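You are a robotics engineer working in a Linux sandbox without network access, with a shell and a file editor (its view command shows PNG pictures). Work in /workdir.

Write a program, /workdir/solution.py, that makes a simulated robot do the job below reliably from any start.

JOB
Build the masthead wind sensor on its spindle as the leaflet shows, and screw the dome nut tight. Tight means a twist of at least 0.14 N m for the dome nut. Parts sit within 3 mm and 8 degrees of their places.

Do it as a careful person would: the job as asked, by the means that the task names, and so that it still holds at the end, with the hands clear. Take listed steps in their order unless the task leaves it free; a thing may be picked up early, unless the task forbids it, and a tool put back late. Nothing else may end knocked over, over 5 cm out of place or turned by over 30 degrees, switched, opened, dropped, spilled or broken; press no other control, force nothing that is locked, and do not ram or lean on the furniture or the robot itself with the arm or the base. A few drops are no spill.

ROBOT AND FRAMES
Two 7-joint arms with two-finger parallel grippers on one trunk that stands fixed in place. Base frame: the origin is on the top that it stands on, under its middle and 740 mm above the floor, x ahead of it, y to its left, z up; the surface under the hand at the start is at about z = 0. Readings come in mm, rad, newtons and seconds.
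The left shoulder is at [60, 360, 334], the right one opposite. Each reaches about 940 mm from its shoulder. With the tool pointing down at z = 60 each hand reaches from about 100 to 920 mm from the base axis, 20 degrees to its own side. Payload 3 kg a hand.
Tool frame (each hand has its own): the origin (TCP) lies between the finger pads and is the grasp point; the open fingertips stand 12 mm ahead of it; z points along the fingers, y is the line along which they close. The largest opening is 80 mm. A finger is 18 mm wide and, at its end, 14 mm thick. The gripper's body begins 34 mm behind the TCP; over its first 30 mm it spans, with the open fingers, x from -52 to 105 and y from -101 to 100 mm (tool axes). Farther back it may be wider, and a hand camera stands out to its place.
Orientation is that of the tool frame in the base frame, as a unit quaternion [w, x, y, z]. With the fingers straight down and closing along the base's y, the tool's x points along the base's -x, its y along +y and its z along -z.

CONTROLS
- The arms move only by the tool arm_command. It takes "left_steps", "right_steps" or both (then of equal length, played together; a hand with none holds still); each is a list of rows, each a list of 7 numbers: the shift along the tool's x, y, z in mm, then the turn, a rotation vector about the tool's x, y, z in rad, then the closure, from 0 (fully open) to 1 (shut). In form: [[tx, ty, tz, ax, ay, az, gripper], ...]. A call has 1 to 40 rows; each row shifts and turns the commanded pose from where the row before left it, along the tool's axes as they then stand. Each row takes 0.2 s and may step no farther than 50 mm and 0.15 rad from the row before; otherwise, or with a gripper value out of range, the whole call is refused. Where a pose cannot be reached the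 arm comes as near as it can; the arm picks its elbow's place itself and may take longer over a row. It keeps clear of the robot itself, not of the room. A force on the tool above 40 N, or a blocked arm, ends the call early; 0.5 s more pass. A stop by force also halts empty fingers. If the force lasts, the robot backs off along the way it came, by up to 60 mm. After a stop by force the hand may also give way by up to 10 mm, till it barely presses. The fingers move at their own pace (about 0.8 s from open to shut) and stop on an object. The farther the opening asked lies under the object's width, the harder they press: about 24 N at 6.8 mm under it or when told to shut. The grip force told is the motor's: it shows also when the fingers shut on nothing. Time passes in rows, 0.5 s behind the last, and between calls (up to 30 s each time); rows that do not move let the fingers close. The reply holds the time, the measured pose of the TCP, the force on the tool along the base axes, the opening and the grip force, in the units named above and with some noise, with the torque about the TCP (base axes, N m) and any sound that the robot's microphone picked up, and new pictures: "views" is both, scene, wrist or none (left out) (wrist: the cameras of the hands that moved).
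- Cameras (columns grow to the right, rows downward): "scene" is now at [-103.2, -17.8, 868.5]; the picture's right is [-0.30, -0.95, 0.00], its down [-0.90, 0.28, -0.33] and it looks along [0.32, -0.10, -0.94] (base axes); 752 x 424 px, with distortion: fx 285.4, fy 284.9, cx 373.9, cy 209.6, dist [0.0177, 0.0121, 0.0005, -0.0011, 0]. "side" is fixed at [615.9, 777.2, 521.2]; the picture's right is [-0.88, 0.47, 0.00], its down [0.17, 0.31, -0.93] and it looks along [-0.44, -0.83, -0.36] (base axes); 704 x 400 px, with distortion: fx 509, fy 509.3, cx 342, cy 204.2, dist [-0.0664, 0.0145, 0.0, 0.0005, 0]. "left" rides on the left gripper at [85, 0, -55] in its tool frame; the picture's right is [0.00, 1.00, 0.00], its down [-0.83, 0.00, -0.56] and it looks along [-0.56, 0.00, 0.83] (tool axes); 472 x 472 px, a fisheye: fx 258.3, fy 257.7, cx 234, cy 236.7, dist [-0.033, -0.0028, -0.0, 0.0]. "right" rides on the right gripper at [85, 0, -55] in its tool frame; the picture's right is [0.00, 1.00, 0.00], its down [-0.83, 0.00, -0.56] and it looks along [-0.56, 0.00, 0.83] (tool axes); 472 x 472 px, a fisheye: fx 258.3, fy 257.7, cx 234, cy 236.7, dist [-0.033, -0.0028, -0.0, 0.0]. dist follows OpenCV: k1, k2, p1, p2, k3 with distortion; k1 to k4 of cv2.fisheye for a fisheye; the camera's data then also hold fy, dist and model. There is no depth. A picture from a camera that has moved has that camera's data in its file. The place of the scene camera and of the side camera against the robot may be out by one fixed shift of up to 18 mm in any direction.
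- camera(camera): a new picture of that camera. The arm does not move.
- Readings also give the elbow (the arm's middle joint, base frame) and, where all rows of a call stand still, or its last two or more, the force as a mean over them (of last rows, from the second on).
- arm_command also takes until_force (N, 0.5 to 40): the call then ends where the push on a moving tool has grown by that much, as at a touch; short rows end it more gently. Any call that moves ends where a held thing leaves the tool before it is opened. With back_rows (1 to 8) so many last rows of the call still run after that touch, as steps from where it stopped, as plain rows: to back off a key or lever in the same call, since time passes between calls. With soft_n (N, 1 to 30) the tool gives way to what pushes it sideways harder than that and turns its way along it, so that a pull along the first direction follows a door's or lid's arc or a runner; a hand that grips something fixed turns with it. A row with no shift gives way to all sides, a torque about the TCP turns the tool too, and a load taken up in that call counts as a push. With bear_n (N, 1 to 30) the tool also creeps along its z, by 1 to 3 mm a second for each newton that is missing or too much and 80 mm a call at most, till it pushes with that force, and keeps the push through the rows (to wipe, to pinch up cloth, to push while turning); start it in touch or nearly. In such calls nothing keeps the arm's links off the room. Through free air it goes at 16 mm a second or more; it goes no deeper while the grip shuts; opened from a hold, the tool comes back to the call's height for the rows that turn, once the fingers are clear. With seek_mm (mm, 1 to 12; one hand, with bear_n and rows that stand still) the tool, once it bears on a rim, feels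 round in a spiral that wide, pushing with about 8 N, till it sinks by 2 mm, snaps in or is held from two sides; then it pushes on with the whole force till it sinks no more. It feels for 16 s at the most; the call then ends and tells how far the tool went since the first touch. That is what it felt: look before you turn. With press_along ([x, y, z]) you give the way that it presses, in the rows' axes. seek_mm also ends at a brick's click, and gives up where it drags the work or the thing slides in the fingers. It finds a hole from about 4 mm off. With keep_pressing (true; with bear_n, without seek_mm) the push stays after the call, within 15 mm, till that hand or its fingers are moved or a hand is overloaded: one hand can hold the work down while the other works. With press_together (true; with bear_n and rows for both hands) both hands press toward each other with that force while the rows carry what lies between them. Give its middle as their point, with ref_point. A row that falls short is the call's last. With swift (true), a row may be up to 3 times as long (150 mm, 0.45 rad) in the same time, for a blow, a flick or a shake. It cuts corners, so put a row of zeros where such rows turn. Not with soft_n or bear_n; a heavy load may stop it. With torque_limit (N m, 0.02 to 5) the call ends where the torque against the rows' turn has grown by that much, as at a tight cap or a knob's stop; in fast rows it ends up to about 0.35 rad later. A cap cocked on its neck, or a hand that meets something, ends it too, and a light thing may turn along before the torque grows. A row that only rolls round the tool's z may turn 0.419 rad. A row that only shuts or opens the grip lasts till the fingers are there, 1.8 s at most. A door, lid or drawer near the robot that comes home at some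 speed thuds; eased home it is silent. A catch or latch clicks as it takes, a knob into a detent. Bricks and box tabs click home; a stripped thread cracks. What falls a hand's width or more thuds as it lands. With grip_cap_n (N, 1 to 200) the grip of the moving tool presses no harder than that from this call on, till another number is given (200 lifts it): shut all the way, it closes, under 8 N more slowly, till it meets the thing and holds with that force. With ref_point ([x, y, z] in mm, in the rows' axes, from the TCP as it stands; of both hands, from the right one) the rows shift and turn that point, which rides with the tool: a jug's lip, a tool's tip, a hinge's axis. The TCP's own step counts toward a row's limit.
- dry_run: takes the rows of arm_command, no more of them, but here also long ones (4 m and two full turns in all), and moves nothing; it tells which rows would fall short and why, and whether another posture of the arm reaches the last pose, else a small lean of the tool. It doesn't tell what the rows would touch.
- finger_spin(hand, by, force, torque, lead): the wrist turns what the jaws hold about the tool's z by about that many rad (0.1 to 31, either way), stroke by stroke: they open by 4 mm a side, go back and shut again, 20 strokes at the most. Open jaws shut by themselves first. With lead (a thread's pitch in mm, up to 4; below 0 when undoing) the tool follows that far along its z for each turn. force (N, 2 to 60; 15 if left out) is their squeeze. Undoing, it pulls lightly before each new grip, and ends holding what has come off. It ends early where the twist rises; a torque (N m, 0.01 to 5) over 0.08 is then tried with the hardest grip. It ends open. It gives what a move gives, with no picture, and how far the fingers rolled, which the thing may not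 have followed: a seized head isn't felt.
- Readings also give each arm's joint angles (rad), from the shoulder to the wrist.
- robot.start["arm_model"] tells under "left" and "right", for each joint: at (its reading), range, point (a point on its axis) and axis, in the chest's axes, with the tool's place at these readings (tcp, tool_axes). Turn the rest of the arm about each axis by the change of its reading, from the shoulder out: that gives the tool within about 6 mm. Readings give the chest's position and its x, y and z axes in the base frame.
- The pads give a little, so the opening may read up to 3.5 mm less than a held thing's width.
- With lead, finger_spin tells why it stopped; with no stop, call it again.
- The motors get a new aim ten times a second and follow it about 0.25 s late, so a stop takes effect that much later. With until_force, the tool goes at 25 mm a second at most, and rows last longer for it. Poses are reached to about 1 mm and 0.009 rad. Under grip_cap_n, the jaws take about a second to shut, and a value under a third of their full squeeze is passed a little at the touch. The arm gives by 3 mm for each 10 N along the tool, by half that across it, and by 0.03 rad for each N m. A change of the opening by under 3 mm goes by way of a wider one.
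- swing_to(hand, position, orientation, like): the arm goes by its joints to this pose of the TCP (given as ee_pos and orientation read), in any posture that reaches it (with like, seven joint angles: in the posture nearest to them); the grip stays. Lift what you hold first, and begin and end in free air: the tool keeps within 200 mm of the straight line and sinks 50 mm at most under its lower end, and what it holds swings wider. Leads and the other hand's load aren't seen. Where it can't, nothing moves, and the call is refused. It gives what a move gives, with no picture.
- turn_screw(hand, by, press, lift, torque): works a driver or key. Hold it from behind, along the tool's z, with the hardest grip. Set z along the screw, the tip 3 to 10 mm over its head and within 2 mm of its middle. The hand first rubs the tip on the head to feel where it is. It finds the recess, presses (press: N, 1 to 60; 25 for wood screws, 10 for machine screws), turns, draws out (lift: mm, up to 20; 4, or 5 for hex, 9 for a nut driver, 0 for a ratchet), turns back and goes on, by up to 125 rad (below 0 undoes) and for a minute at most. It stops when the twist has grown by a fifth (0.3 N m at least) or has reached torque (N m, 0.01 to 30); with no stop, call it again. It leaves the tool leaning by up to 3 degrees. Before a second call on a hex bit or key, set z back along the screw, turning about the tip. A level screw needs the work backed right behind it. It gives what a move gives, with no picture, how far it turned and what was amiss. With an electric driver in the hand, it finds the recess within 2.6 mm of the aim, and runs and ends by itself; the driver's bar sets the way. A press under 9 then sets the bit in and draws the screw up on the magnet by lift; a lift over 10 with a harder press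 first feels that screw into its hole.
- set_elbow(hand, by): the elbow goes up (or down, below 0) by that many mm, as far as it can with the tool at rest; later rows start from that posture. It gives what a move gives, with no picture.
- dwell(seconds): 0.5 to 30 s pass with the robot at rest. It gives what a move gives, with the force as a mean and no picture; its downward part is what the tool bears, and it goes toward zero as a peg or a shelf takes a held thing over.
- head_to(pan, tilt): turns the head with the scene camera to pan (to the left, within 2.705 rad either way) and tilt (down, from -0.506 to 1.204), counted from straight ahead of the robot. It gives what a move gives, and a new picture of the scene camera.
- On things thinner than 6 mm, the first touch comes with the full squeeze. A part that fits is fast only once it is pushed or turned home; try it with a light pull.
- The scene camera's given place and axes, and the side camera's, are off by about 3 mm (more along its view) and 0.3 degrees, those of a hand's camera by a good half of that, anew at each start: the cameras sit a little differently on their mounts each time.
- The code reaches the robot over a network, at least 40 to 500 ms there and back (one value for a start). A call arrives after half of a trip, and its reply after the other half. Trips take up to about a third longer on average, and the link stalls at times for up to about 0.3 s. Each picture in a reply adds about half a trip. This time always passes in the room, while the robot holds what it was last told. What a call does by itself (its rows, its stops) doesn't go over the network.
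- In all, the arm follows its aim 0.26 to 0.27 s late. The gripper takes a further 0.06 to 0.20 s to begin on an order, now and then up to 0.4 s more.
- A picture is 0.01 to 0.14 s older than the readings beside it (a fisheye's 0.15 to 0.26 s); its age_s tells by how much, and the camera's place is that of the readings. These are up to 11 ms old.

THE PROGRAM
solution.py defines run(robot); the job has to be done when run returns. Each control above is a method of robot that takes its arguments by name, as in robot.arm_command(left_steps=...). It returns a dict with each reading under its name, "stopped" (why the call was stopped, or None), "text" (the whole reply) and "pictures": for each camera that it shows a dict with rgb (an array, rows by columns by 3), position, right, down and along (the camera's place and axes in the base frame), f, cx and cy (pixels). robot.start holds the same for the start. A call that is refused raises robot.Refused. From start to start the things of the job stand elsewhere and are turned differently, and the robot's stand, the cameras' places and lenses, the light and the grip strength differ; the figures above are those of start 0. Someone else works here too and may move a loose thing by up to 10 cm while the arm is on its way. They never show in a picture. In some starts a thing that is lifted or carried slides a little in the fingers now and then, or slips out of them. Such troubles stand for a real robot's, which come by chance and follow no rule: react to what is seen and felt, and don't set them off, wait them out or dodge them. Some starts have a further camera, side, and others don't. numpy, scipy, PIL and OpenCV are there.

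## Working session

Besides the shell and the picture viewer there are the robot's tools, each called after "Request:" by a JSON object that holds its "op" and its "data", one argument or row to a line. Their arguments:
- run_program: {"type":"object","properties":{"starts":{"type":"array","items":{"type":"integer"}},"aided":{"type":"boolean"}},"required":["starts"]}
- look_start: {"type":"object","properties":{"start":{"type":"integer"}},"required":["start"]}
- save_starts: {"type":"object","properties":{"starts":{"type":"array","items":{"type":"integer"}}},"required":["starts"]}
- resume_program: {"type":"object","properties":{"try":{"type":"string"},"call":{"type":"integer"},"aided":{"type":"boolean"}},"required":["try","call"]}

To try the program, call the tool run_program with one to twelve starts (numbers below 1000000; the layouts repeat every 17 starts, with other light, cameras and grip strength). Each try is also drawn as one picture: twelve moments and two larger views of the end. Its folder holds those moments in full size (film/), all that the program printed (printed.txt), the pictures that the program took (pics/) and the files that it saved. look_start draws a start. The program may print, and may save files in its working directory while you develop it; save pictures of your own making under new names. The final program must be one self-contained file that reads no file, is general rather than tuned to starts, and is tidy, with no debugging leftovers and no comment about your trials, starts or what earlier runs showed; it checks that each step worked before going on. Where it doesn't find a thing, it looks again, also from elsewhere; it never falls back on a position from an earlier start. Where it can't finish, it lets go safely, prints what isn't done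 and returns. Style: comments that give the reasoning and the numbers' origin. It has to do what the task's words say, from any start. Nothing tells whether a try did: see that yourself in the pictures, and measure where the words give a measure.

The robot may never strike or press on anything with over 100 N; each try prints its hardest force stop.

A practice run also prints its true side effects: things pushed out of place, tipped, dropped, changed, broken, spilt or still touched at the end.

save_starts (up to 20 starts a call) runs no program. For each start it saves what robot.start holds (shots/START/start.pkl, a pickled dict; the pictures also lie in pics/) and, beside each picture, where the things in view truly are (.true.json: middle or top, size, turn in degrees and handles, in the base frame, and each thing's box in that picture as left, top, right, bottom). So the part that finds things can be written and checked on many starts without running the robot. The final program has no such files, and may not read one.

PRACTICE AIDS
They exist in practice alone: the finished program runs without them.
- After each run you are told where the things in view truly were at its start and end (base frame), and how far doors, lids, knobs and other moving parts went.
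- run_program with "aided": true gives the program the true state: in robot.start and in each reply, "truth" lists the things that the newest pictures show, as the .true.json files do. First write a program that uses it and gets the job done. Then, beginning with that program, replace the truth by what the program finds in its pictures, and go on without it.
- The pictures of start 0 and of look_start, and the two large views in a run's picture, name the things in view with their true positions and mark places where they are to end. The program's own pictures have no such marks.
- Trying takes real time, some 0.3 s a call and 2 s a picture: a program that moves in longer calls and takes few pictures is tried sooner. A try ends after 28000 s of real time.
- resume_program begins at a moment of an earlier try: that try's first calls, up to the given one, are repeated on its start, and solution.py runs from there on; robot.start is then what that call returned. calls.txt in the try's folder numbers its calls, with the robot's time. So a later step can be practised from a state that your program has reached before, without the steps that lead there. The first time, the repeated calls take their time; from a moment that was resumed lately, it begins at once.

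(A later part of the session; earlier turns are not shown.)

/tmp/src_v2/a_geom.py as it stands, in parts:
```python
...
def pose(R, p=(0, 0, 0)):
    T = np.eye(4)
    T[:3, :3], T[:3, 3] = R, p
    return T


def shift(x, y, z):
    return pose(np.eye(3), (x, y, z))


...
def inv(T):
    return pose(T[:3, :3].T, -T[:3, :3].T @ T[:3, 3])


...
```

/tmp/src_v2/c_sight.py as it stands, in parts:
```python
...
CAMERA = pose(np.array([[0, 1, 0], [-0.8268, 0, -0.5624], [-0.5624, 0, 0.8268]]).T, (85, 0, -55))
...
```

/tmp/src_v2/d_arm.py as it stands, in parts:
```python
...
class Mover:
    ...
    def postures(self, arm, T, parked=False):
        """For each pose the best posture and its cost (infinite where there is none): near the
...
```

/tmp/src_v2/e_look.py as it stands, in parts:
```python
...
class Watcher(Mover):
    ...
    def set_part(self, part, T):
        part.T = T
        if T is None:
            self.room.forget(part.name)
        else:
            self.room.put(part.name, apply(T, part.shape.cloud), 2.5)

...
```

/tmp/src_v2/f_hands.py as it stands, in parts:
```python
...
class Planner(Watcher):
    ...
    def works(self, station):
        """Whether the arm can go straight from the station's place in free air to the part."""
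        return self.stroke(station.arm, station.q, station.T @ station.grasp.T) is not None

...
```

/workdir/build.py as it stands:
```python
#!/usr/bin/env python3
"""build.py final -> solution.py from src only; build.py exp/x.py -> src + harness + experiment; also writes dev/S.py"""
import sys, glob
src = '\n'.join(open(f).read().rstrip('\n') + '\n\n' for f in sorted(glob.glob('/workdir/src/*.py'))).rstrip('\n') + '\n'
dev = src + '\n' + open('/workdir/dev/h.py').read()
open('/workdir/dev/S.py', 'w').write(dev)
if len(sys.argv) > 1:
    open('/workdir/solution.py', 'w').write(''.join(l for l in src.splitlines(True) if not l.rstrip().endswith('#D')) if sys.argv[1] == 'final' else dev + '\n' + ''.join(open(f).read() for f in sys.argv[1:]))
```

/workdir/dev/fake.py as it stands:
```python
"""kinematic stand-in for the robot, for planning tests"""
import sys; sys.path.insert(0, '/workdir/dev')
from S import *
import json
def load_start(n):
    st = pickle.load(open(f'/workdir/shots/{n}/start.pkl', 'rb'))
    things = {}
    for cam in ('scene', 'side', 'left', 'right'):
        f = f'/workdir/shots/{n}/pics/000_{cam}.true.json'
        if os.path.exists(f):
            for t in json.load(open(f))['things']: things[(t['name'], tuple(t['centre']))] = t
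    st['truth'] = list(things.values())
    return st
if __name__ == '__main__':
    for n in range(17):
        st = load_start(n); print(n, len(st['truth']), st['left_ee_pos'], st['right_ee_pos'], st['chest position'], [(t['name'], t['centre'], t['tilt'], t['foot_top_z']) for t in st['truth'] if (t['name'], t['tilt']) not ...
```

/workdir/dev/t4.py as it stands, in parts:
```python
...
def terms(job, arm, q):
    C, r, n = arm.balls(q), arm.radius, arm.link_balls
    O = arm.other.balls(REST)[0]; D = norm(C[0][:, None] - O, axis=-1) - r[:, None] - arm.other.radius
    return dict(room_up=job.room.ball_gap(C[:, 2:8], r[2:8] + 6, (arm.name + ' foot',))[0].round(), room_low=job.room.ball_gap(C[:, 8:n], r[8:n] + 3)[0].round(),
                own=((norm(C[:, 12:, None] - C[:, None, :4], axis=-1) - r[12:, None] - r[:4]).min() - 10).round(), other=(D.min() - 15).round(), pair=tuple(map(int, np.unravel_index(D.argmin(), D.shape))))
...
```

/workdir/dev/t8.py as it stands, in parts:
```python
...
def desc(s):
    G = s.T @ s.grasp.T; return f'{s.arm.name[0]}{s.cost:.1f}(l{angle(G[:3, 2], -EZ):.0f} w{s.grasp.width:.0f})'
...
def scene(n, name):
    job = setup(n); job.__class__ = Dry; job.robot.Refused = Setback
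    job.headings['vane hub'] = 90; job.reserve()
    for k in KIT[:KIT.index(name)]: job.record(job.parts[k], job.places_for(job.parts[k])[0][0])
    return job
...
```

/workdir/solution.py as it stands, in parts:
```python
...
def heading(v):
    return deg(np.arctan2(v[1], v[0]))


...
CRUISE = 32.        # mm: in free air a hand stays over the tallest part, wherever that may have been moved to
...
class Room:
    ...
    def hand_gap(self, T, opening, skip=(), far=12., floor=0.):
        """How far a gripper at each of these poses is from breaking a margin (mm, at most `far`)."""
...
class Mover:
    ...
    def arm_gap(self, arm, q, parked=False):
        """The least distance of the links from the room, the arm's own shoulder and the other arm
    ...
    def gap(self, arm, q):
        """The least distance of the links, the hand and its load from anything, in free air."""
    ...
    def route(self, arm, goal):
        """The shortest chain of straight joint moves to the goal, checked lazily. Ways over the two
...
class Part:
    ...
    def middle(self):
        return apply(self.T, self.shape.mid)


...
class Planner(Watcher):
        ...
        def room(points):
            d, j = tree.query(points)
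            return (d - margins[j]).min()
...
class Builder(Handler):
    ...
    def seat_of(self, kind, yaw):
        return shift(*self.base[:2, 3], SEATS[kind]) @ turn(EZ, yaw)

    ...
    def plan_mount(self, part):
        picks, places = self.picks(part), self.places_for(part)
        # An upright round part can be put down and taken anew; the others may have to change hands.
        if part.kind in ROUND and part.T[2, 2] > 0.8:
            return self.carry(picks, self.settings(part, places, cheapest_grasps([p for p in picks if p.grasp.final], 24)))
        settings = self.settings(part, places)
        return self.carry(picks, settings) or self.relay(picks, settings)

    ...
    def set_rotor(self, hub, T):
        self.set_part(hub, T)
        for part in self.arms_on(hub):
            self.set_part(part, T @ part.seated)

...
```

```bash
cd /workdir; cat dev/t8.py; cat dev/t4.py; cat dev/t11.py; cat dev/ed.py; ls runs/045_start82; cat runs/045_start82/printed.txt; tail -30 runs/045_start82/calls.txt
```

```text
"""offline: every kind x rest at random places; simulate the mount loop"""
import sys; sys.path.insert(0, '/workdir/dev')
from t4 import *
import io, contextlib
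def desc(s):
    G = s.T @ s.grasp.T; return f'{s.arm.name[0]}{s.cost:.1f}(l{angle(G[:3, 2], -EZ):.0f} w{s.grasp.width:.0f})'
class Dry(Builder):
    def fetch(s, part, plan): s.cur = part; s.story.append(('' if part is s.target else part.name + ':') + desc(plan.pick) + ('>' if plan.meeting else '-') + desc(plan.setting))
    def set_down(s, setting): s.set_part(s.cur, setting.T); s.story[-1] += ' aside'
    def shove(s, part, start, push): s.set_part(part, shift(*push[:3, 3] * 0.8) @ part.T); s.story.append('shove ' + desc(start))
    def turn_rotors(s, pick, way):
        for hub in SOCKETS:
            if s.parts[hub].mounted: s.set_rotor(s.parts[hub], way[-1] @ inv(way[0]) @ s.parts[hub].T)
        s.story.append(f'turn {apart(way[0], way[-1])[1]:.0f} ' + desc(pick))
    def insert(s, part, setting): s.record(part, setting.T)
    def release(s, arm, part): pass
    def locate(s, part): part.sure = True; return True
    def recover(s): pass
def scene(n, name):
    job = setup(n); job.__class__ = Dry; job.robot.Refused = Setback
    job.headings['vane hub'] = 90; job.reserve()
    for k in KIT[:KIT.index(name)]: job.record(job.parts[k], job.places_for(job.parts[k])[0][0])
    return job
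def trial(job, part, tries=6):
    job.story, job.target = [], part; out = io.StringIO(); t0 = time.process_time()
    with contextlib.redirect_stdout(out): ok = job.persist(job.mount, part, tries=tries)
    return ok, ' | '.join(job.story) + ' ' + ' '.join(sorted({l for l in out.getvalue().splitlines() if l.startswith('Setback')})) + f' [{time.process_time() - t0:.0f}s]'
def drop(job, part, k, rng, near):
    while True:
        xy = job.base[:2, 3] + rng.uniform(-near, near, 2) if near else rng.uniform((150, -400), (560, 400))
        T = shift(*xy, 0) @ turn(EZ, rng.uniform(0, 360)) @ RESTS[part.kind][k]
        if (np.abs(xy - job.base[:2, 3]) < (42, 50)).all(): T = up(5) @ T
        P = apply(T, part.shape.cloud); pts, m, tree = job.room.cloud((part.name,))
        rel = P - job.base[:3, 3]; hit = (np.abs(rel[:, :2]) < (42, 50)).all(1) & (rel[:, 2] < 4.5)
        if cKDTree(pts[pts[:, 2] > 5.5]).query(P)[0].min() > 2 and not hit.any() and norm(rel[:, :2], axis=1).min() > 20 and xy[0] > 130 and xy[0] < 560:
            L = apply(inv(job.fixtures[0][1]), P)
            if not ((L[:, 0] > 0) & (np.abs(L[:, 1]) < 210)).any(): return T
if __name__ == '__main__':
    seed, count, near = map(int, sys.argv[1:4]); rng = np.random.default_rng(seed)
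    names = sys.argv[4:] or ['vane hub', 'nose weight', 'tail fin', 'spacer collar', 'cup hub', 'cup arm 3', 'dome nut']
    for it in range(count):
        for name in names:
            kind = name.rstrip(' 123')
            for k in range(kind == 'tail fin', len(RESTS[kind])):
                n = int(rng.integers(17)); job = scene(n, name); part = job.parts[name]
                job.set_part(part, drop(job, part, k, rng, near)); at = part.middle[:2].round(); rel = (part.middle - job.base[:3, 3])[:2].round()
                T0 = part.T; ok, story = trial(job, part, 8)
                print('ok  ' if ok else 'FAIL', f'L{n:<2d} {name:13s} rest{k} at {at} rel {rel}', story, flush=True)
                if not ok: pickle.dump((n, name, T0), open(f'/workdir/dev/fail_{seed}_{it}_{kind[:4]}{k}.pkl', 'wb'))
import sys; sys.path.insert(0, '/workdir/dev')
from fake import *
class R:
    def __init__(s, st): s.start = st
def setup(n):
    st = load_start(n); job = Builder(R(st)); truth_survey(job, st['truth'])
    base, fix, things = pickle.load(open('/workdir/dev/fix.pkl', 'rb'))[n]
    job.room.things.update(things); job.room.merged = {}; job.fixtures = list(zip([LEAFLET] + RACKS[::-1], fix))
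    if n == 4: job.set_part(job.parts['nose weight'], unkeep('/workdir/runs/021_start38/insp_noseweight.pkl')['T'])
    for a in job.arms: a.q = REST.copy(); a.T = a.aim = a.fk(REST)[0]
    return job
def why(job, part, grasps=None, place=None, rise=HOVER, top=8):
    place = part.T if place is None else place
    rows = []
    for g in grasps or grasps_of(part.kind):
        T = place @ g.T
        if T[2, 2] > -0.5: continue
        gaps = {}
        for name in job.room.things:
            if name == part.name: continue
            others = tuple(k for k in job.room.things if k != name)
            gaps[name] = min(job.room.hand_gap(up(h) @ T, g.opening, others, 8.)[0] for h in (0, rise / 2, rise))
        w = min(gaps, key=gaps.get); rows.append((gaps[w], w, T, g))
    rows.sort(key=lambda r: -r[0])
    print(part.name, len(rows), collections.Counter((r[1] if r[0] <= -2 else 'free') for r in rows))
    for gp, w, T, g in rows[:top]:
        s = f'  gap {gp:.1f} {w} z={T[:3,2].round(2)} x={T[:3,0].round(2)} final={g.final} w={g.width:.0f} skew={g.skew}'
        if gp > -2:
            for arm in job.arms:
                G = up(rise) @ T; seeds = np.vstack([arm.q, SEEDS])
                q, miss = arm.ik(np.repeat(G[None], len(seeds), 0), seeds, 28, 0.4); ok = miss < 2e-3
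                if not ok.any(): s += f'\n      {arm.name}: no ik'; continue
                q = q[ok]; sl = arm.slack(q); ag = job.arm_gap(arm, q, True); k = np.argmax(np.minimum(sl * 25, ag))
                s += f'\n      {arm.name}: q={q[k]} slack {sl[k]:.2f} armgap {ag[k]:.0f} stroke {job.stroke(arm, q[k], T) is not None} follow {arm.follow(q[k], [T]) is not None} ' + ' '.join(f'{a}={b}' for a, b in terms(job, arm, q[k]).items() if a == 'pair' or b < 12)
        print(s)
def terms(job, arm, q):
    C, r, n = arm.balls(q), arm.radius, arm.link_balls
    O = arm.other.balls(REST)[0]; D = norm(C[0][:, None] - O, axis=-1) - r[:, None] - arm.other.radius
    return dict(room_up=job.room.ball_gap(C[:, 2:8], r[2:8] + 6, (arm.name + ' foot',))[0].round(), room_low=job.room.ball_gap(C[:, 8:n], r[8:n] + 3)[0].round(),
                own=((norm(C[:, 12:, None] - C[:, None, :4], axis=-1) - r[12:, None] - r[:4]).min() - 10).round(), other=(D.min() - 15).round(), pair=tuple(map(int, np.unravel_index(D.argmin(), D.shape))))
if __name__ == '__main__':
    job = setup(int(sys.argv[1]))
    for n in sys.argv[2:]: why(job, job.parts[n])
"""offline: whole job on the 17 layouts"""
from t8 import *
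for n in map(int, sys.argv[1:]):
    job = setup(n); job.__class__ = Dry; job.robot.Refused = Setback; job.story = []; job.target = None; t0 = time.process_time()
    job.robot.last = None
    job.prepare(); print(f'L{n}', 'prep', job.story, job.headings['vane hub'])
    for name in KIT:
        ok, story = trial(job, job.parts[name])
        if not ok or 'cup arm' in name or '|' in story: print('  ', 'ok  ' if ok else 'FAIL', name, story, flush=True)
def sub(f, a, b):
    f = '/workdir/src/' + f if '/' not in f else f
    s = open(f).read(); assert s.count(a) == 1, (f, s.count(a), a); open(f, 'w').write(s.replace(a, b))
def between(f, a, b, new):
    """replace from the start of a up to the start of b"""
    f = '/workdir/src/' + f if '/' not in f else f
    s = open(f).read(); i = s.index(a); j = s.index(b, i) if b else len(s); open(f, 'w').write(s[:i] + new + s[j:])
calls.txt
film
film.png
pics
printed.txt
solution.py
The vane hub is mounted.
The nose weight is mounted.
The tail fin is mounted.
The nose weight is mounted.
Setback: no free way for the left arm
Setback: no free way for the left arm
Setback: no free way for the left arm
Setback: no free way for the left arm
Setback: no free way for the left arm
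Setback: no free way for the left arm
Setback: no free way for the left arm
Setback: no free way for the left arm
Setback: no free way for the left arm
Setback: no free way for the left arm
Setback: no free way for the left arm
Setback: no free way for the left arm
Setback: no free way for the left arm
Setback: no free way for the left arm
Not done: mounting the spacer collar, mounting the cup hub, mounting the cup arm 1, mounting the cup arm 2, mounting the cup arm 3, mounting the dome nut, tightening the dome nut.
277 616.1 s dwell
278 616.3 s camera
279 619.2 s swing_to
280 621.3 s swing_to
281 623.0 s swing_to
282 624.2 s dwell
283 624.3 s camera
284 627.3 s arm_command
285 629.6 s swing_to
286 631.9 s swing_to
287 633.1 s dwell
288 633.2 s camera
289 634.4 s arm_command
290 639.4 s arm_command
291 640.7 s arm_command
292 641.8 s arm_command
293 642.9 s arm_command
294 644.0 s arm_command
295 646.3 s arm_command
296 649.6 s swing_to
297 651.6 s swing_to
298 652.7 s dwell
299 652.9 s camera
300 655.8 s swing_to
301 657.9 s swing_to
302 659.6 s swing_to
303 660.7 s dwell
304 660.9 s camera
305 670.9 s arm_command
306 703.8 s swing_to
```

```bash
cd /workdir; ls runs/045_start82/pics | tail -6; cat runs/045_start82/pics/$(ls runs/045_start82/pics | grep json | tail -1); echo; cat > dev/t20.py <<'EOF'
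"""offline: why no route to the collar in layout 14"""
from t8 import *
np.set_printoptions(precision=2, suppress=True, linewidth=160)
job = scene(14, 'spacer collar'); part = job.parts['spacer collar']
hub = job.parts['vane hub']
print('base', job.base[:3,3], 'collar', part.middle, 'heading', heading(hub.T[:3,0]), [ (p.name, p.middle.round()) for p in job.parts.values()])
fin = job.parts['tail fin']; print('fin heading', heading(fin.T[:3,0]))
job.set_rotor(hub, job.seat_of('vane hub', heading(hub.T[:3,0]) + 71 - heading(fin.T[:3,0])))
for it in range(4):
    t0 = time.process_time()
    plan = job.plan_mount(part)
    if plan is None: print('no plan'); continue
    pk = plan.pick; arm = pk.arm; arm.opening = pk.grasp.opening
    T = pk.away @ pk.T @ pk.grasp.T
    print(desc(pk), desc(plan.setting), pk.q, 'tcp', T[:3,3], 'z', T[:3,2], 'gap', job.gap(arm, pk.q), 'armgap', job.arm_gap(arm, pk.q), job.room.hand_gap(T, arm.opening, floor=CRUISE), terms(job, arm, pk.q))
    t1 = time.process_time(); path = job.route(arm, pk.q); print('route', None if path is None else len(path), round(t1 - t0, 1), round(time.process_time() - t1, 1))
EOF
python3 build.py; cp /tmp/final_v2.py solution.py; cd dev; python3 t20.py
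```

```text
327_left.json
327_left.png
339_left.json
339_left.png
344_left.json
344_left.png
{"position": [363.4, 290.5, 243.4], "right": [-0.8647, 0.5022, 0.0015], "down": [0.3359, 0.5805, -0.7418], "along": [-0.3735, -0.6409, -0.6706], "f": 258.3, "cx": 234.0, "cy": 236.7, "fy": 257.7, "dist": [-0.033, -0.0028, -0.0, 0.0], "model": "fisheye", "age_s": 0.252}
base [270. 130.   0.] collar [155. 138.   8.] heading 90.0 [('vane hub', array([270., 130.,  76.])), ('nose weight', array([270.,  92.,  81.])), ('tail fin', array([270., 202.,  92.])), ('spacer collar', array([155., 138.,   8.])), ('cup hub', array([157., 241.,  14.])), ('cup arm 1', array([329.,  16.,   7.])), ('cup arm 2', array([ 186., -252.,    7.])), ('cup arm 3', array([416.,  81.,   7.])), ('dome nut', array([196.,  -6.,   9.]))]
fin heading 90.0
r2.3(l42 w38) r1.6(l42 w38) [ 0.92  0.49  0.58  2.35 -1.68  0.87 -0.6 ] tcp [155.   138.    61.74] z [ 0.62  0.24 -0.74] gap [3.88] armgap [3.88] [12.] {'room_up': np.float64(359.0), 'room_low': np.float64(4.0), 'own': np.float64(197.0), 'other': np.float64(114.0), 'pair': (13, 1)}
route 3 8.9 0.2
r2.3(l42 w38) r1.6(l42 w38) [ 0.92  0.49  0.58  2.35 -1.68  0.87 -0.6 ] tcp [155.   138.    61.74] z [ 0.62  0.24 -0.74] gap [3.88] armgap [3.88] [12.] {'room_up': np.float64(359.0), 'room_low': np.float64(4.0), 'own': np.float64(197.0), 'other': np.float64(114.0), 'pair': (13, 1)}
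route 3 8.4 0.2
r2.3(l42 w38) r1.6(l42 w38) [ 0.92  0.49  0.58  2.35 -1.68  0.87 -0.6 ] tcp [155.   138.    61.74] z [ 0.62  0.24 -0.74] gap [3.88] armgap [3.88] [12.] {'room_up': np.float64(359.0), 'room_low': np.float64(4.0), 'own': np.float64(197.0), 'other': np.float64(114.0), 'pair': (13, 1)}
route 3 9.0 0.3
r2.3(l42 w38) r1.6(l42 w38) [ 0.92  0.49  0.58  2.35 -1.68  0.87 -0.6 ] tcp [155.   138.    61.74] z [ 0.62  0.24 -0.74] gap [3.88] armgap [3.88] [12.] {'room_up': np.float64(359.0), 'room_low': np.float64(4.0), 'own': np.float64(197.0), 'other': np.float64(114.0), 'pair': (13, 1)}
route 3 8.8 0.3
```

View /workdir/runs/045_start82/film.png

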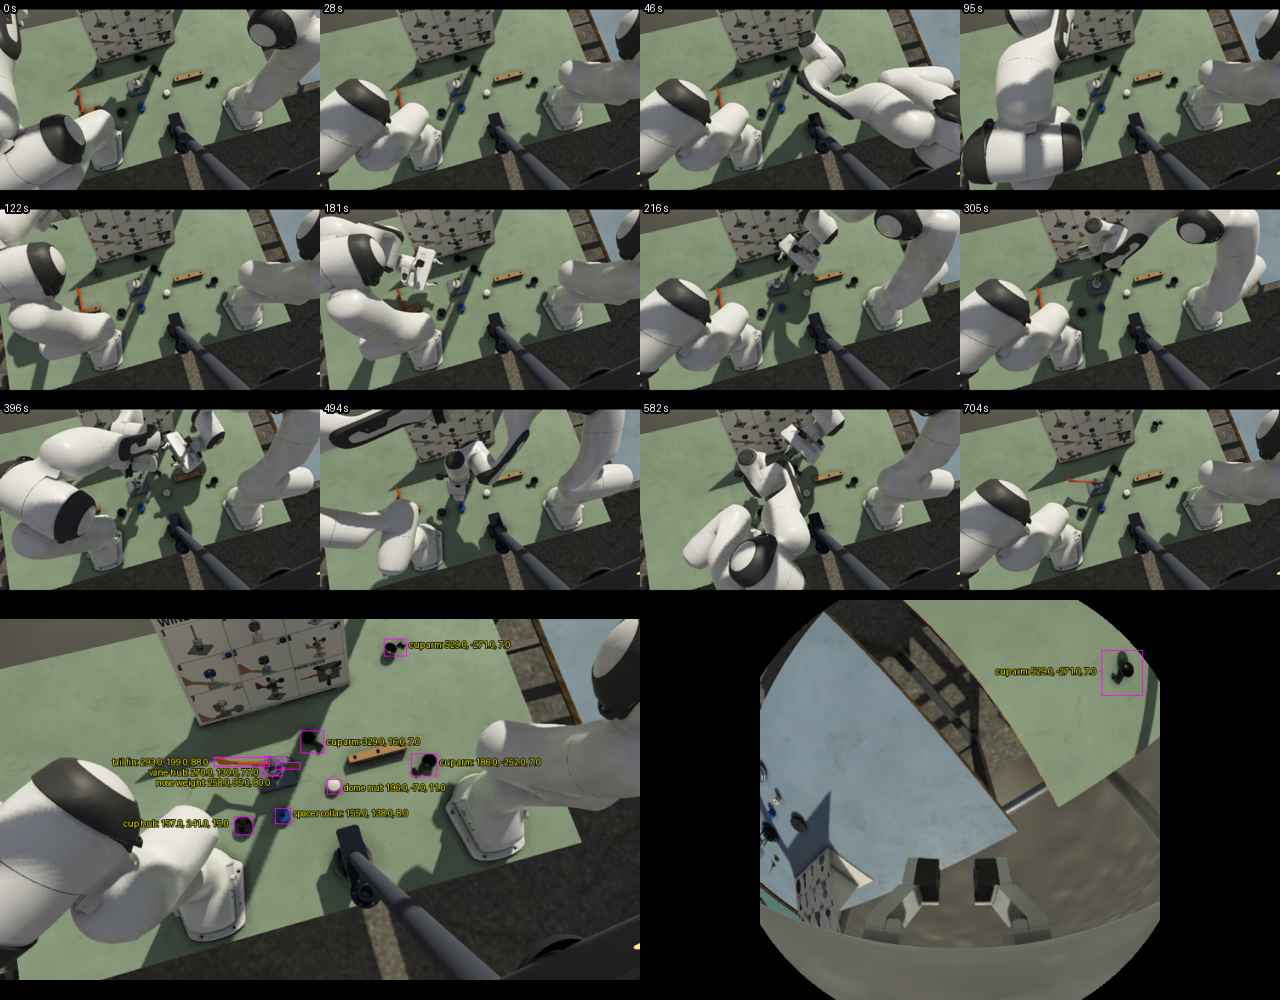

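```bash
cd /workdir; cat > dev/t20.py <<'EOF'
"""offline: why no route to the collar in layout 14"""
from t8 import *
np.set_printoptions(precision=2, suppress=True, linewidth=180)
job = scene(14, 'spacer collar'); part = job.parts['spacer collar']
hub = job.parts['vane hub']; fin = job.parts['tail fin']
job.set_rotor(hub, job.seat_of('vane hub', heading(hub.T[:3,0]) + 71 - heading(fin.T[:3,0])))
job.set_part(job.parts['cup arm 3'], shift(529-416, -271-81, 0) @ job.parts['cup arm 3'].T)
C = pose(np.array([[-0.8647, 0.5022, 0.0015], [0.3359, 0.5805, -0.7418], [-0.3735, -0.6409, -0.6706]]).T, [363.4, 290.5, 243.4])
u, s, vt = np.linalg.svd(C[:3,:3]); C[:3,:3] = u @ vt
T = C @ inv(CAMERA); arm = job.left
q, c = job.postures(arm, T[None]); print(q, c); arm.q = q[0]; arm.T = arm.aim = T
picks = job.picks(part)
print([desc(p) for p in picks[:30]])
for pk in [p for p in picks if p.arm is arm][:14]:
    arm.opening = pk.grasp.opening; G = pk.away @ pk.T @ pk.grasp.T
    t1 = time.process_time(); path = job.route(arm, pk.q)
    print(desc(pk), pk.grasp.final, pk.q, 'tcp', G[:3,3], 'z', G[:3,2], 'gap', job.gap(arm, pk.q), job.room.hand_gap(G, arm.opening, floor=CRUISE), terms(job, arm, pk.q), 'works', job.works(pk), 'route', None if path is None else len(path), round(time.process_time() - t1, 1))
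plan = job.plan_mount(part); print(desc(plan.pick), desc(plan.setting))
EOF
cd dev; python3 t20.py | sed 's/np.float64//g'
```

```text
[[-0.89  0.4   0.67  2.55  0.7   1.47  0.36]] [0.18]
['r1.2(l35 w38)', 'r1.2(l35 w38)', 'r1.3(l20 w38)', 'r1.3(l20 w38)', 'r1.4(l20 w38)', 'r1.4(l20 w38)', 'r1.4(l20 w38)', 'r1.4(l20 w38)', 'r1.4(l20 w38)', 'r1.4(l20 w38)', 'r1.4(l20 w38)', 'r1.4(l35 w38)', 'r1.4(l0 w38)', 'r1.4(l0 w38)', 'r1.4(l0 w38)', 'r1.4(l0 w38)', 'r1.5(l0 w38)', 'r1.5(l20 w38)', 'r1.5(l0 w38)', 'r1.5(l0 w38)', 'r1.5(l0 w38)', 'r1.5(l0 w38)', 'r1.5(l20 w38)', 'r1.6(l0 w38)', 'r1.6(l0 w38)', 'l1.6(l35 w38)', 'r1.7(l35 w38)', 'r1.7(l0 w38)', 'r1.7(l0 w38)', 'r1.7(l35 w38)']
l1.6(l35 w38) True [-0.02  0.71  1.27  2.72 -1.14  1.27  0.25] tcp [142.49 115.43  53.65] z [ 0.28  0.5  -0.82] gap [12.] [12.] {'room_up': (346.0), 'room_low': (26.0), 'own': (55.0), 'other': (171.0), 'pair': (15, 0)} works True route 4 0.5
l1.8(l35 w38) True [ 0.3   0.14  1.02  2.88 -0.86  0.82 -0.11] tcp [155.   138.    61.79] z [ 0.36  0.45 -0.82] gap [12.] [12.] {'room_up': (371.0), 'room_low': (23.0), 'own': (22.0), 'other': (206.0), 'pair': (15, 0)} works True route 4 0.5
l1.9(l20 w38) False [-0.31 -0.66  1.72  2.89  1.16  0.97 -0.41] tcp [155.   138.    61.15] z [-0.27  0.22 -0.94] gap [12.] [12.] {'room_up': (41.0), 'room_low': (28.0), 'own': (60.0), 'other': (213.0), 'pair': (12, 0)} works True route 3 0.3
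l1.9(l20 w38) False [-0.32 -0.68  1.69  2.91  1.29  1.03 -0.21] tcp [155.   138.    61.15] z [-0.32  0.11 -0.94] gap [12.] [12.] {'room_up': (40.0), 'room_low': (34.0), 'own': (53.0), 'other': (221.0), 'pair': (12, 0)} works False route 3 0.2
l2.0(l20 w38) False [-0.32 -0.69  1.68  2.93  1.36  1.04 -0.1 ] tcp [155.   138.    61.15] z [-0.34  0.05 -0.94] gap [12.] [12.] {'room_up': (41.0), 'room_low': (32.0), 'own': (48.0), 'other': (227.0), 'pair': (12, 0)} works True route 3 0.2
l2.0(l0 w38) False [ 0.68  0.28  0.7   2.73  2.4  -0.26 -1.22] tcp [155.  138.   58.8] z [ 0.  0. -1.] gap [12.] [12.] {'room_up': (368.0), 'room_low': (72.0), 'own': (85.0), 'other': (206.0), 'pair': (12, 0)} works True route 4 1.3
l2.0(l0 w38) False [ 0.68  0.28  0.7   2.73  2.4  -0.26 -1.04] tcp [155.  138.   58.8] z [ 0.  0. -1.] gap [12.] [12.] {'room_up': (368.0), 'room_low': (72.0), 'own': (85.0), 'other': (206.0), 'pair': (12, 0)} works True route 4 1.7
l2.0(l0 w38) False [ 0.67  0.28  0.71  2.74  2.39 -0.26 -0.68] tcp [155.  138.   58.8] z [ 0.  0. -1.] gap [12.] [12.] {'room_up': (368.0), 'room_low': (72.0), 'own': (85.0), 'other': (205.0), 'pair': (12, 0)} works True route 3 3.6
l2.0(l0 w38) False [ 0.67  0.28  0.7   2.73  2.39 -0.26 -1.38] tcp [155.  138.   58.8] z [ 0.  0. -1.] gap [12.] [12.] {'room_up': (368.0), 'room_low': (72.0), 'own': (85.0), 'other': (206.0), 'pair': (12, 0)} works True route 4 1.9
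l2.0(l0 w38) False [ 0.67  0.28  0.71  2.74  2.39 -0.26 -0.85] tcp [155.  138.   58.8] z [ 0.  0. -1.] gap [12.] [12.] {'room_up': (368.0), 'room_low': (71.0), 'own': (85.0), 'other': (205.0), 'pair': (12, 0)} works True route 3 2.1
l2.0(l0 w38) False [ 0.67  0.28  0.72  2.74  2.38 -0.26 -0.5 ] tcp [155.  138.   58.8] z [ 0.  0. -1.] gap [12.] [12.] {'room_up': (368.0), 'room_low': (71.0), 'own': (85.0), 'other': (205.0), 'pair': (12, 0)} works True route 3 1.8
l2.1(l20 w38) False [-0.31 -0.69  1.66  2.95  1.43  1.04  0.01] tcp [155.   138.    61.15] z [-0.34 -0.01 -0.94] gap [12.] [12.] {'room_up': (44.0), 'room_low': (32.0), 'own': (41.0), 'other': (234.0), 'pair': (11, 0)} works True route 3 0.2
l2.1(l0 w38) False [ 0.66  0.28  0.73  2.74  2.37 -0.26 -1.53] tcp [155.  138.   58.8] z [ 0.  0. -1.] gap [12.] [12.] {'room_up': (368.0), 'room_low': (70.0), 'own': (84.0), 'other': (204.0), 'pair': (12, 0)} works True route 4 1.5
l2.1(l35 w38) True [-0.17  0.66  1.34  2.79 -1.15  1.25  0.21] tcp [155.   138.    61.79] z [ 0.28  0.5  -0.82] gap [6.54] [6.54] {'room_up': (349.0), 'room_low': (40.0), 'own': (32.0), 'other': (191.0), 'pair': (15, 0)} works True route 4 0.4
r2.3(l42 w38) r1.6(l42 w38)
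```

```bash
cd /workdir; cat src/e_look.py
```

```text
# ---------------------------------------------------------------------------------------------
# Looking: where the things are, and where a camera has to be to see them
# ---------------------------------------------------------------------------------------------
BENCH = (30, -590), (720, 590)       # the corners of the stretch of bench that is searched
KIT = ('vane hub', 'nose weight', 'tail fin', 'spacer collar', 'cup hub', 'cup arm 1', 'cup arm 2', 'cup arm 3', 'dome nut')


class Part:
    def __init__(self, name):
        self.name, self.kind = name, name.rstrip(' 123')
        self.shape, self.T = SHAPES[self.kind], None
        self.mounted = False
        self.hub, self.socket, self.seated = None, None, None       # a mounted arm's hub, socket, and pose on that hub
        self.worth = 0.         # how well the pictures showed it
        self.sure = False       # its pose is good enough to plan a grasp by

    @property
    def middle(self):
        return apply(self.T, self.shape.mid)


class Watcher(Mover):
    def __init__(self, robot):
        super().__init__(robot)
        self.parts, self.base, self.fixtures = {name: Part(name) for name in KIT}, None, []

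    def set_part(self, part, T):
        part.T = T
        if T is None:
            self.room.forget(part.name)
        else:
            self.room.put(part.name, apply(T, part.shape.cloud), 2.5)

    def set_base(self, T):
        self.base = T
        plate, housing = box_cloud((-42, 42), (-50, 50), (0, 5.2), 5), tube_cloud((0, 0, 5), (0, 0, HOUSING_TOP), 19.5, 4)
        self.room.put('base', apply(T, np.vstack([plate, housing])), 2.5)
        self.room.put('spindle', apply(T, tube_cloud((0, 0, HOUSING_TOP), (0, 0, SPINDLE_TOP), 4, 3)), 2.5)

    def blockers(self, *save):
        """(shape, pose) of all known things that may hide something, save these parts."""
        parts = [(p.shape, p.T) for p in self.parts.values() if p not in save and p.T is not None]
        return [(BASE, self.base)] + self.fixtures + parts

    def loose_parts(self):
        return [p for p in self.parts.values() if not p.mounted]

    # -- taking the cameras somewhere ---------------------------------------------------------
    def vantage(self, arm, point, rate, distances, skip=()):
        """Take the hand's camera to the place round `point` that rate(azimuth, elevation, distance,
        roll) finds cheapest, among those with a free line of sight. False if there is none."""
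        wishes = np.array([(a, e, d, r) for a in range(-180, 180, 15) for d in distances
                           for e, r in ((15, 180), (28, 180), (42, 180), (56, 180), (72, 180), (85, 0), (65, 0), (45, 0))])
        poses = np.array([eye_pose(point, *w) for w in wishes])
        eyes = (poses @ CAMERA)[:, :3, 3]
        sight = point + np.linspace(0.25, 0.9, 14)[:, None] * (eyes - point)[:, None]
        hand = HAND_BALLS[:, :3] @ poses[:, :3, :3].transpose(0, 2, 1) + poses[:, None, :3, 3]
        ok = np.flatnonzero((self.room.ball_gap(sight, 6., skip) > 0) & (arm.other.gap_to(hand, HAND_BALLS[:, 3]) > 18))
        ok = ok[self.room.hand_gap(poses[ok], arm.opening, floor=CRUISE) > 8]
        costs = np.array([rate(*w) for w in wishes[ok]])
        return self.go_to_best(arm, poses[ok], costs)

    def sweep(self, spots):
        """Pictures of the bench: each hand looks at these spots (x, y, elevation, distance) on its own side."""
        views = []
        for arm in self.arms if self.left.T[0, 3] > self.right.T[0, 3] else self.arms[::-1]:
            self.park(arm.other)
            for x, y, elevation, distance in spots:
                wishes = [(a, more) for more in (0, 70, 140) for a in (0, -45, 45, -90)]
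                spot = np.array([x, arm.side * y, 0.])
                poses = np.array([eye_pose(spot, arm.side * a, elevation, distance + more) for a, more in wishes])
                ok = self.room.hand_gap(poses, arm.opening) > 8
                if self.go_to_best(arm, poses[ok], np.array([abs(a) / 90 + more / 50 for a, more in wishes])[ok]):
                    views += self.pictures(arm)
        return views

    def close_ups(self, point, wishes, skip, distances=(150, 190, 250, 320)):
        """Pictures of a point by the nearer hand, one for each wished elevation, from sides well apart."""
        for arm in sorted(self.arms, key=lambda a: -a.side * point[1]):
            self.park(arm.other)
            views = []
            for elevation in wishes:
                def rate(a, e, d, r):
                    way = (eye_pose(point, a, e, d, r) @ CAMERA)[:3, 3] - point
                    return abs(e - elevation) / 25 + d / 70 + sum(max(0, 60 - angle(way, v.T[:3, 3] - point)) / 12 for v in views)
                if self.vantage(arm, point, rate, distances, skip):
                    views += self.pictures(arm)
            if len(views) == len(wishes):
                return views
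        raise Setback('no place to look from')

    # -- finding things -----------------------------------------------------------------------
    def find_fixtures(self, views, last):
        """The leaflet, the base and the racks. Nothing is kept unless all of them are seen; but after
        the last look the job goes on without a rack, which is lower than the hands travel."""
        plan, half_turn, found = BenchPlan(views, *BENCH), np.arange(-90, 90, 5), []
        # Of the leaflet only the foot is matched, which lies in the same place for every view.
        for shape, solid, turns in ((LEAFLET, block((0, 70), (-210, 210), (0, 1), 'plain'), np.arange(-45, 46, 3)),
                                    (BASE, block((-42, 42), (-50, 50), (0, 5), 'plain'), half_turn),
                                    *[(rack, rack.solids[0], half_turn) for rack in RACKS[::-1]]):
            fits = [(share, *fit(shape, T, views, (6, 6, 0.01, 0.01, 0.01, 4), COARSE, found))
                    for share, T in plan.candidates([solid], np.eye(4), turns, 2)]
            share, T, score = max(fits, key=lambda f: f[0] + f[2])
            if share + score > 0.75:        # they come to over 1 for a thing that is there
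                found.append((shape, T))
                plan.take_out(shape, T)
            elif not (last and shape in RACKS):
                return False
        (_, leaflet), (_, base), *racks = found
        self.fixtures = [(LEAFLET, leaflet)] + racks
        self.set_base(base)
        for k, (rack, T) in enumerate(racks):
            self.room.put(f'rack {k}', apply(T, box_cloud(*np.c_[rack.corners.min(0), rack.corners.max(0)], 5)), 3)
        side = np.vstack([np.linspace((0, 0), (152, 263), 30), np.linspace((152, 263), (193, 0), 8)])
        self.room.put('leaflet', apply(leaflet, [(x, y, z) for x, z in side for y in range(-210, 211, 10)]), 9)
        return True

    def settle(self, kind, T, views, blockers, rounds=COARSE):
        """Fit a loose part near pose T, in the four nearest views that show it. It is taken to lie
        flat unless the pictures speak against that: it may lean on the base plate or a neighbour."""
        shape, keys = SHAPES[kind], apply(T, SHAPES[kind].cloud[::20])
        views = sorted((v for v in views if v.shows(keys, blockers).mean() > 0.5), key=lambda v: norm(v.T[:3, 3] - T[:3, 3]))[:4]
        T, score = fit(shape, laid_flat(kind, T), views, (4, 4, 0.1, 0.5, 0.5, 12), rounds, blockers)
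        if kind in SOCKETS and score > 0.2:
            T, score = best_fit(shape, socket_turns(kind, T), views, (1, 1, 0.1, 0.1, 0.1, 12), blockers, COARSE[2:])
        if len(views) > 1 and score > 0.2:
            tilted, better = fit(shape, T, views, (3, 3, 3, 12, 12, 8), rounds, blockers)
            if better > score + 0.07:
                return tilted, better
        return T, score

    def likeliest(self, kind, plan, close):
        """(worth, pose, usual) of the place where the plan's views best show a part of that kind.
        In far views the unusual ways of lying are hard to tell, so they count less."""
        guesses, best, tries = [], (0., None, False), 5 if close else 3
        for k, rest in enumerate(RESTS[kind]):
            turns = [0] if kind in ROUND and abs(rest[2, 2]) > 0.99 else np.arange(0, 360, 12)
            guesses += [(0.7 * share - (k > 0) * (0.05 if close else 0.15), k, T)
                        for share, T in plan.candidates(SHAPES[kind].solids, rest, turns, tries) if share > 0.1]
        for share, k, T in sorted(guesses, key=lambda g: -g[0])[:2 * tries]:
            if share + 0.8 > best[0]:       # edge scores hardly exceed 0.8
                T, score = self.settle(kind, T, plan.views, plan.blockers, COARSE if close else COARSE[1:])
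                if share + score > best[0]:
                    best = share + score, T, k == 0
        return best

    def find_parts(self, views, parts, around=None, reach=0.):
        """Place those of the parts that these views show, on the whole bench or (from close views)
        within reach of a point; return the others. In shade white passes for grey and grey for black,
        so the most certain part is placed first, and its spot is then closed to the others."""
        close = around is not None
        plan = BenchPlan(views, *((around[:2] - reach, around[:2] + reach) if close else BENCH), self.blockers(*parts))
        missing, options = list(parts), {}
        for shape, T in plan.blockers[1:]:
            if shape not in RACKS:
                plan.take_out(shape, T)
        if self.parts['tail fin'] in parts:         # it stands in a rack; for the others the racks are left out
            options['tail fin'] = self.likeliest('tail fin', plan, close)
        for shape, T in self.fixtures[1:]:
            plan.take_out(shape, T)
        while missing:
            kinds = dict.fromkeys(p.kind for p in missing)
            options = {kind: options.get(kind) or self.likeliest(kind, plan, close) for kind in kinds}
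            part = max(missing, key=lambda p: options[p.kind][0])
            worth, T, usual = options.pop(part.kind)
            if worth < 0.65:        # true parts come to 0.9 and more, chance likenesses to 0.6
                break
            self.set_part(part, T)
            plan.take_out(part.shape, T)
            part.worth, part.sure = worth, close or (usual and worth > 1.)
            missing.remove(part)
            options = {kind: o for kind, o in options.items()
                       if o[1] is None or norm(apply(o[1], SHAPES[kind].mid) - part.middle) > 60}
        return missing

    def calibrate(self):
        """Each camera sits a millimetre or two off its nominal place, which is more than the play of
        a bore on the spindle. Pictures of the base from several sides tell the seats and the base's pose."""
        found, views = [], {}
        for arm in sorted(self.arms, key=lambda a: -np.abs(a.q - REST).max()):
            self.park(arm.other)
            views[arm], centre = [], apply(self.base, (0, 0, 70))
            for wish in ((-80, 56, 180), (-135, 28, 180), (-30, 28, 180), (-100, 45, 0)):
                def rate(a, e, d, r):
                    return (abs(wrap(a - arm.side * wish[0])) + 2 * abs(e - wish[1]) + abs(r - wish[2]) / 3 + d / 3) / 40
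                if self.vantage(arm, centre, rate, (170, 210), ('base', 'spindle')):
                    views[arm] += self.pictures(arm)
            T, score = fit(BASE, self.base, views[arm], (8, 8, 0.01, 0.01, 0.01, 5), COARSE + FINE, self.blockers()[1:], arm.seat)
            print('cal', arm.name, len(views[arm]), round(score, 2), T[:2, 3], arm.seat[:3], deg(arm.seat[3:]))  #D
            if len(views[arm]) < 3 or score < 0.5:
                raise Setback('the base was not seen well enough')
            found.append(T)
        self.set_base(shift(*np.mean([T[:2, 3] for T in found], 0), 0) @ turn(EZ, heading(sum(T[:3, 0] for T in found))))
        for arm in self.arms:
            fit(BASE, self.base, views[arm], (0.01,) * 6, FINE, self.blockers()[1:], arm.seat)
        return views[self.left] + views[self.right]

    def search(self, parts):
        """Look over the whole bench from 270 mm up, and for what is missing again from other spots.
        Until the parts are found the hands keep over the tallest one, the fin in its rack."""
        self.room.put('unseen', box_cloud((150, 700), (-600, 600), (64, 65), 25), 10)
        views = []
        try:
            for spots in (((400, 150, 85, 270), (500, 360, 85, 270), (280, 400, 85, 270), (170, 130, 85, 270)),
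                          ((620, 400, 70, 330), (300, 540, 85, 330), (60, 190, 85, 330), (330, 30, 85, 300))):
                views += self.sweep(spots)
                dump(self, 'search', views)  #D
                missing = self.find_parts(views, parts)
                print('search', '; '.join(f'{p.name} {p.middle[:2].round()} {p.worth:.2f}' for p in parts if p.T is not None), 'missing', [p.name for p in missing])  #D
                if not missing and min(p.worth for p in parts) > 0.8:
                    break
        finally:
            self.room.forget('unseen')
        for part in missing:
            self.set_part(part, None)
        return views

    def survey(self):
        """Find what stands on the bench, then the parts, and then the cameras' seats."""
        # Until the leaflet is found, the hands keep over its height wherever it could stand.
        self.room.put('unseen', box_cloud((330, 800), (-450, 450), (0, 275), 30), 10)
        views = []
        for last, spots in ((False, ((500, 170, 65, 460), (230, 200, 85, 410))),
                            (True, ((600, 330, 55, 520), (300, 40, 85, 450), (230, 400, 85, 420)))):
            views += self.sweep(spots)
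            if self.find_fixtures(views, last):
                break
        else:
            raise Setback('the base or the leaflet is not to be seen')
        views += self.search(self.loose_parts())
        views += self.calibrate()
        for view in views:
            view.T = view.mount @ twist(view.seat)
        for part in self.loose_parts():
            if part.T is not None:
                self.set_part(part, self.settle(part.kind, part.T, views, self.blockers(part), COARSE[1:])[0])
        for part in self.loose_parts():
            if part.sure and part.kind != 'tail fin':
                # What touches something else may lean on it, or have been mixed up with it.
                *_, others = self.room.cloud((part.name,))
                part.sure = others.query(apply(part.T, part.shape.cloud))[0].min() > 6
        return views

    def inspect(self, part):
        """Find the part anew in two close pictures. Look-alikes next to it are found anew with it."""
        point = part.middle
        others = [p for p in self.loose_parts() if p is not part and p.T is not None and norm(p.middle - point) < 75
                  and p.shape.solids[0].colour == part.shape.solids[0].colour]
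        views = self.close_ups(point, (72, 50), tuple(p.name for p in (part, *others)))
        dump(self, 'inspect', views)  #D
        # Whoever moves a thing takes it 100 mm at most; 50 more take in all of its outline.
        for p in self.find_parts(views, [part, *others], point, 150.):
            p.sure = False
        return part.sure
```

Request:
{"op": "save_starts", "data": {
  "starts": [82]
}}

```text
shots/82: start.pkl, pics/000_scene.true.json, pics/000_right.true.json, pics/000_left.true.json, pics/000_side.true.json
```

```bash
cd /workdir; cat dev/fake.py; ls shots | head -40; ls runs/045_start82/pics | grep json | tr '\n' ' '
```

```text
"""kinematic stand-in for the robot, for planning tests"""
import sys; sys.path.insert(0, '/workdir/dev')
from S import *
import json
def load_start(n):
    st = pickle.load(open(f'/workdir/shots/{n}/start.pkl', 'rb'))
    things = {}
    for cam in ('scene', 'side', 'left', 'right'):
        f = f'/workdir/shots/{n}/pics/000_{cam}.true.json'
        if os.path.exists(f):
            for t in json.load(open(f))['things']: things[(t['name'], tuple(t['centre']))] = t
    st['truth'] = list(things.values())
    return st
if __name__ == '__main__':
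    for n in range(17):
        st = load_start(n); print(n, len(st['truth']), st['left_ee_pos'], st['right_ee_pos'], st['chest position'], [(t['name'], t['centre'], t['tilt'], t['foot_top_z']) for t in st['truth'] if (t['name'], t['tilt']) not in (('cup arm', 88), ('nose weight', 16), ('nose weight', 17), ('tail fin', 2)) and (t['tilt'] or t['foot_top_z'][0])])
0
1
10
11
12
13
14
15
16
2
3
4
5
6
7
8
82
9
000_left.json 000_right.json 000_scene.json 000_side.json 005_right.json 008_right.json 013_left.json 017_left.json 022_right.json 026_right.json 030_right.json 034_right.json 040_left.json 045_left.json 049_left.json 052_left.json 059_right.json 062_right.json 067_right.json 071_right.json 077_left.json 080_left.json 085_left.json 089_left.json 095_left.json 101_left.json 104_left.json 109_left.json 117_right.json 120_right.json 125_right.json 129_right.json 137_left.json 145_left.json 157_right.json 172_right.json 177_right.json 185_left.json 197_left.json 198_right.json 205_left.json 206_right.json 213_left.json 231_right.json 236_right.json 240_right.json 253_right.json 254_left.json 261_right.json 262_left.json 272_left.json 277_left.json 285_left.json 299_left.json 300_right.json 308_left.json 309_right.json 317_left.json 322_left.json 327_left.json 339_left.json 344_left.json 
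```

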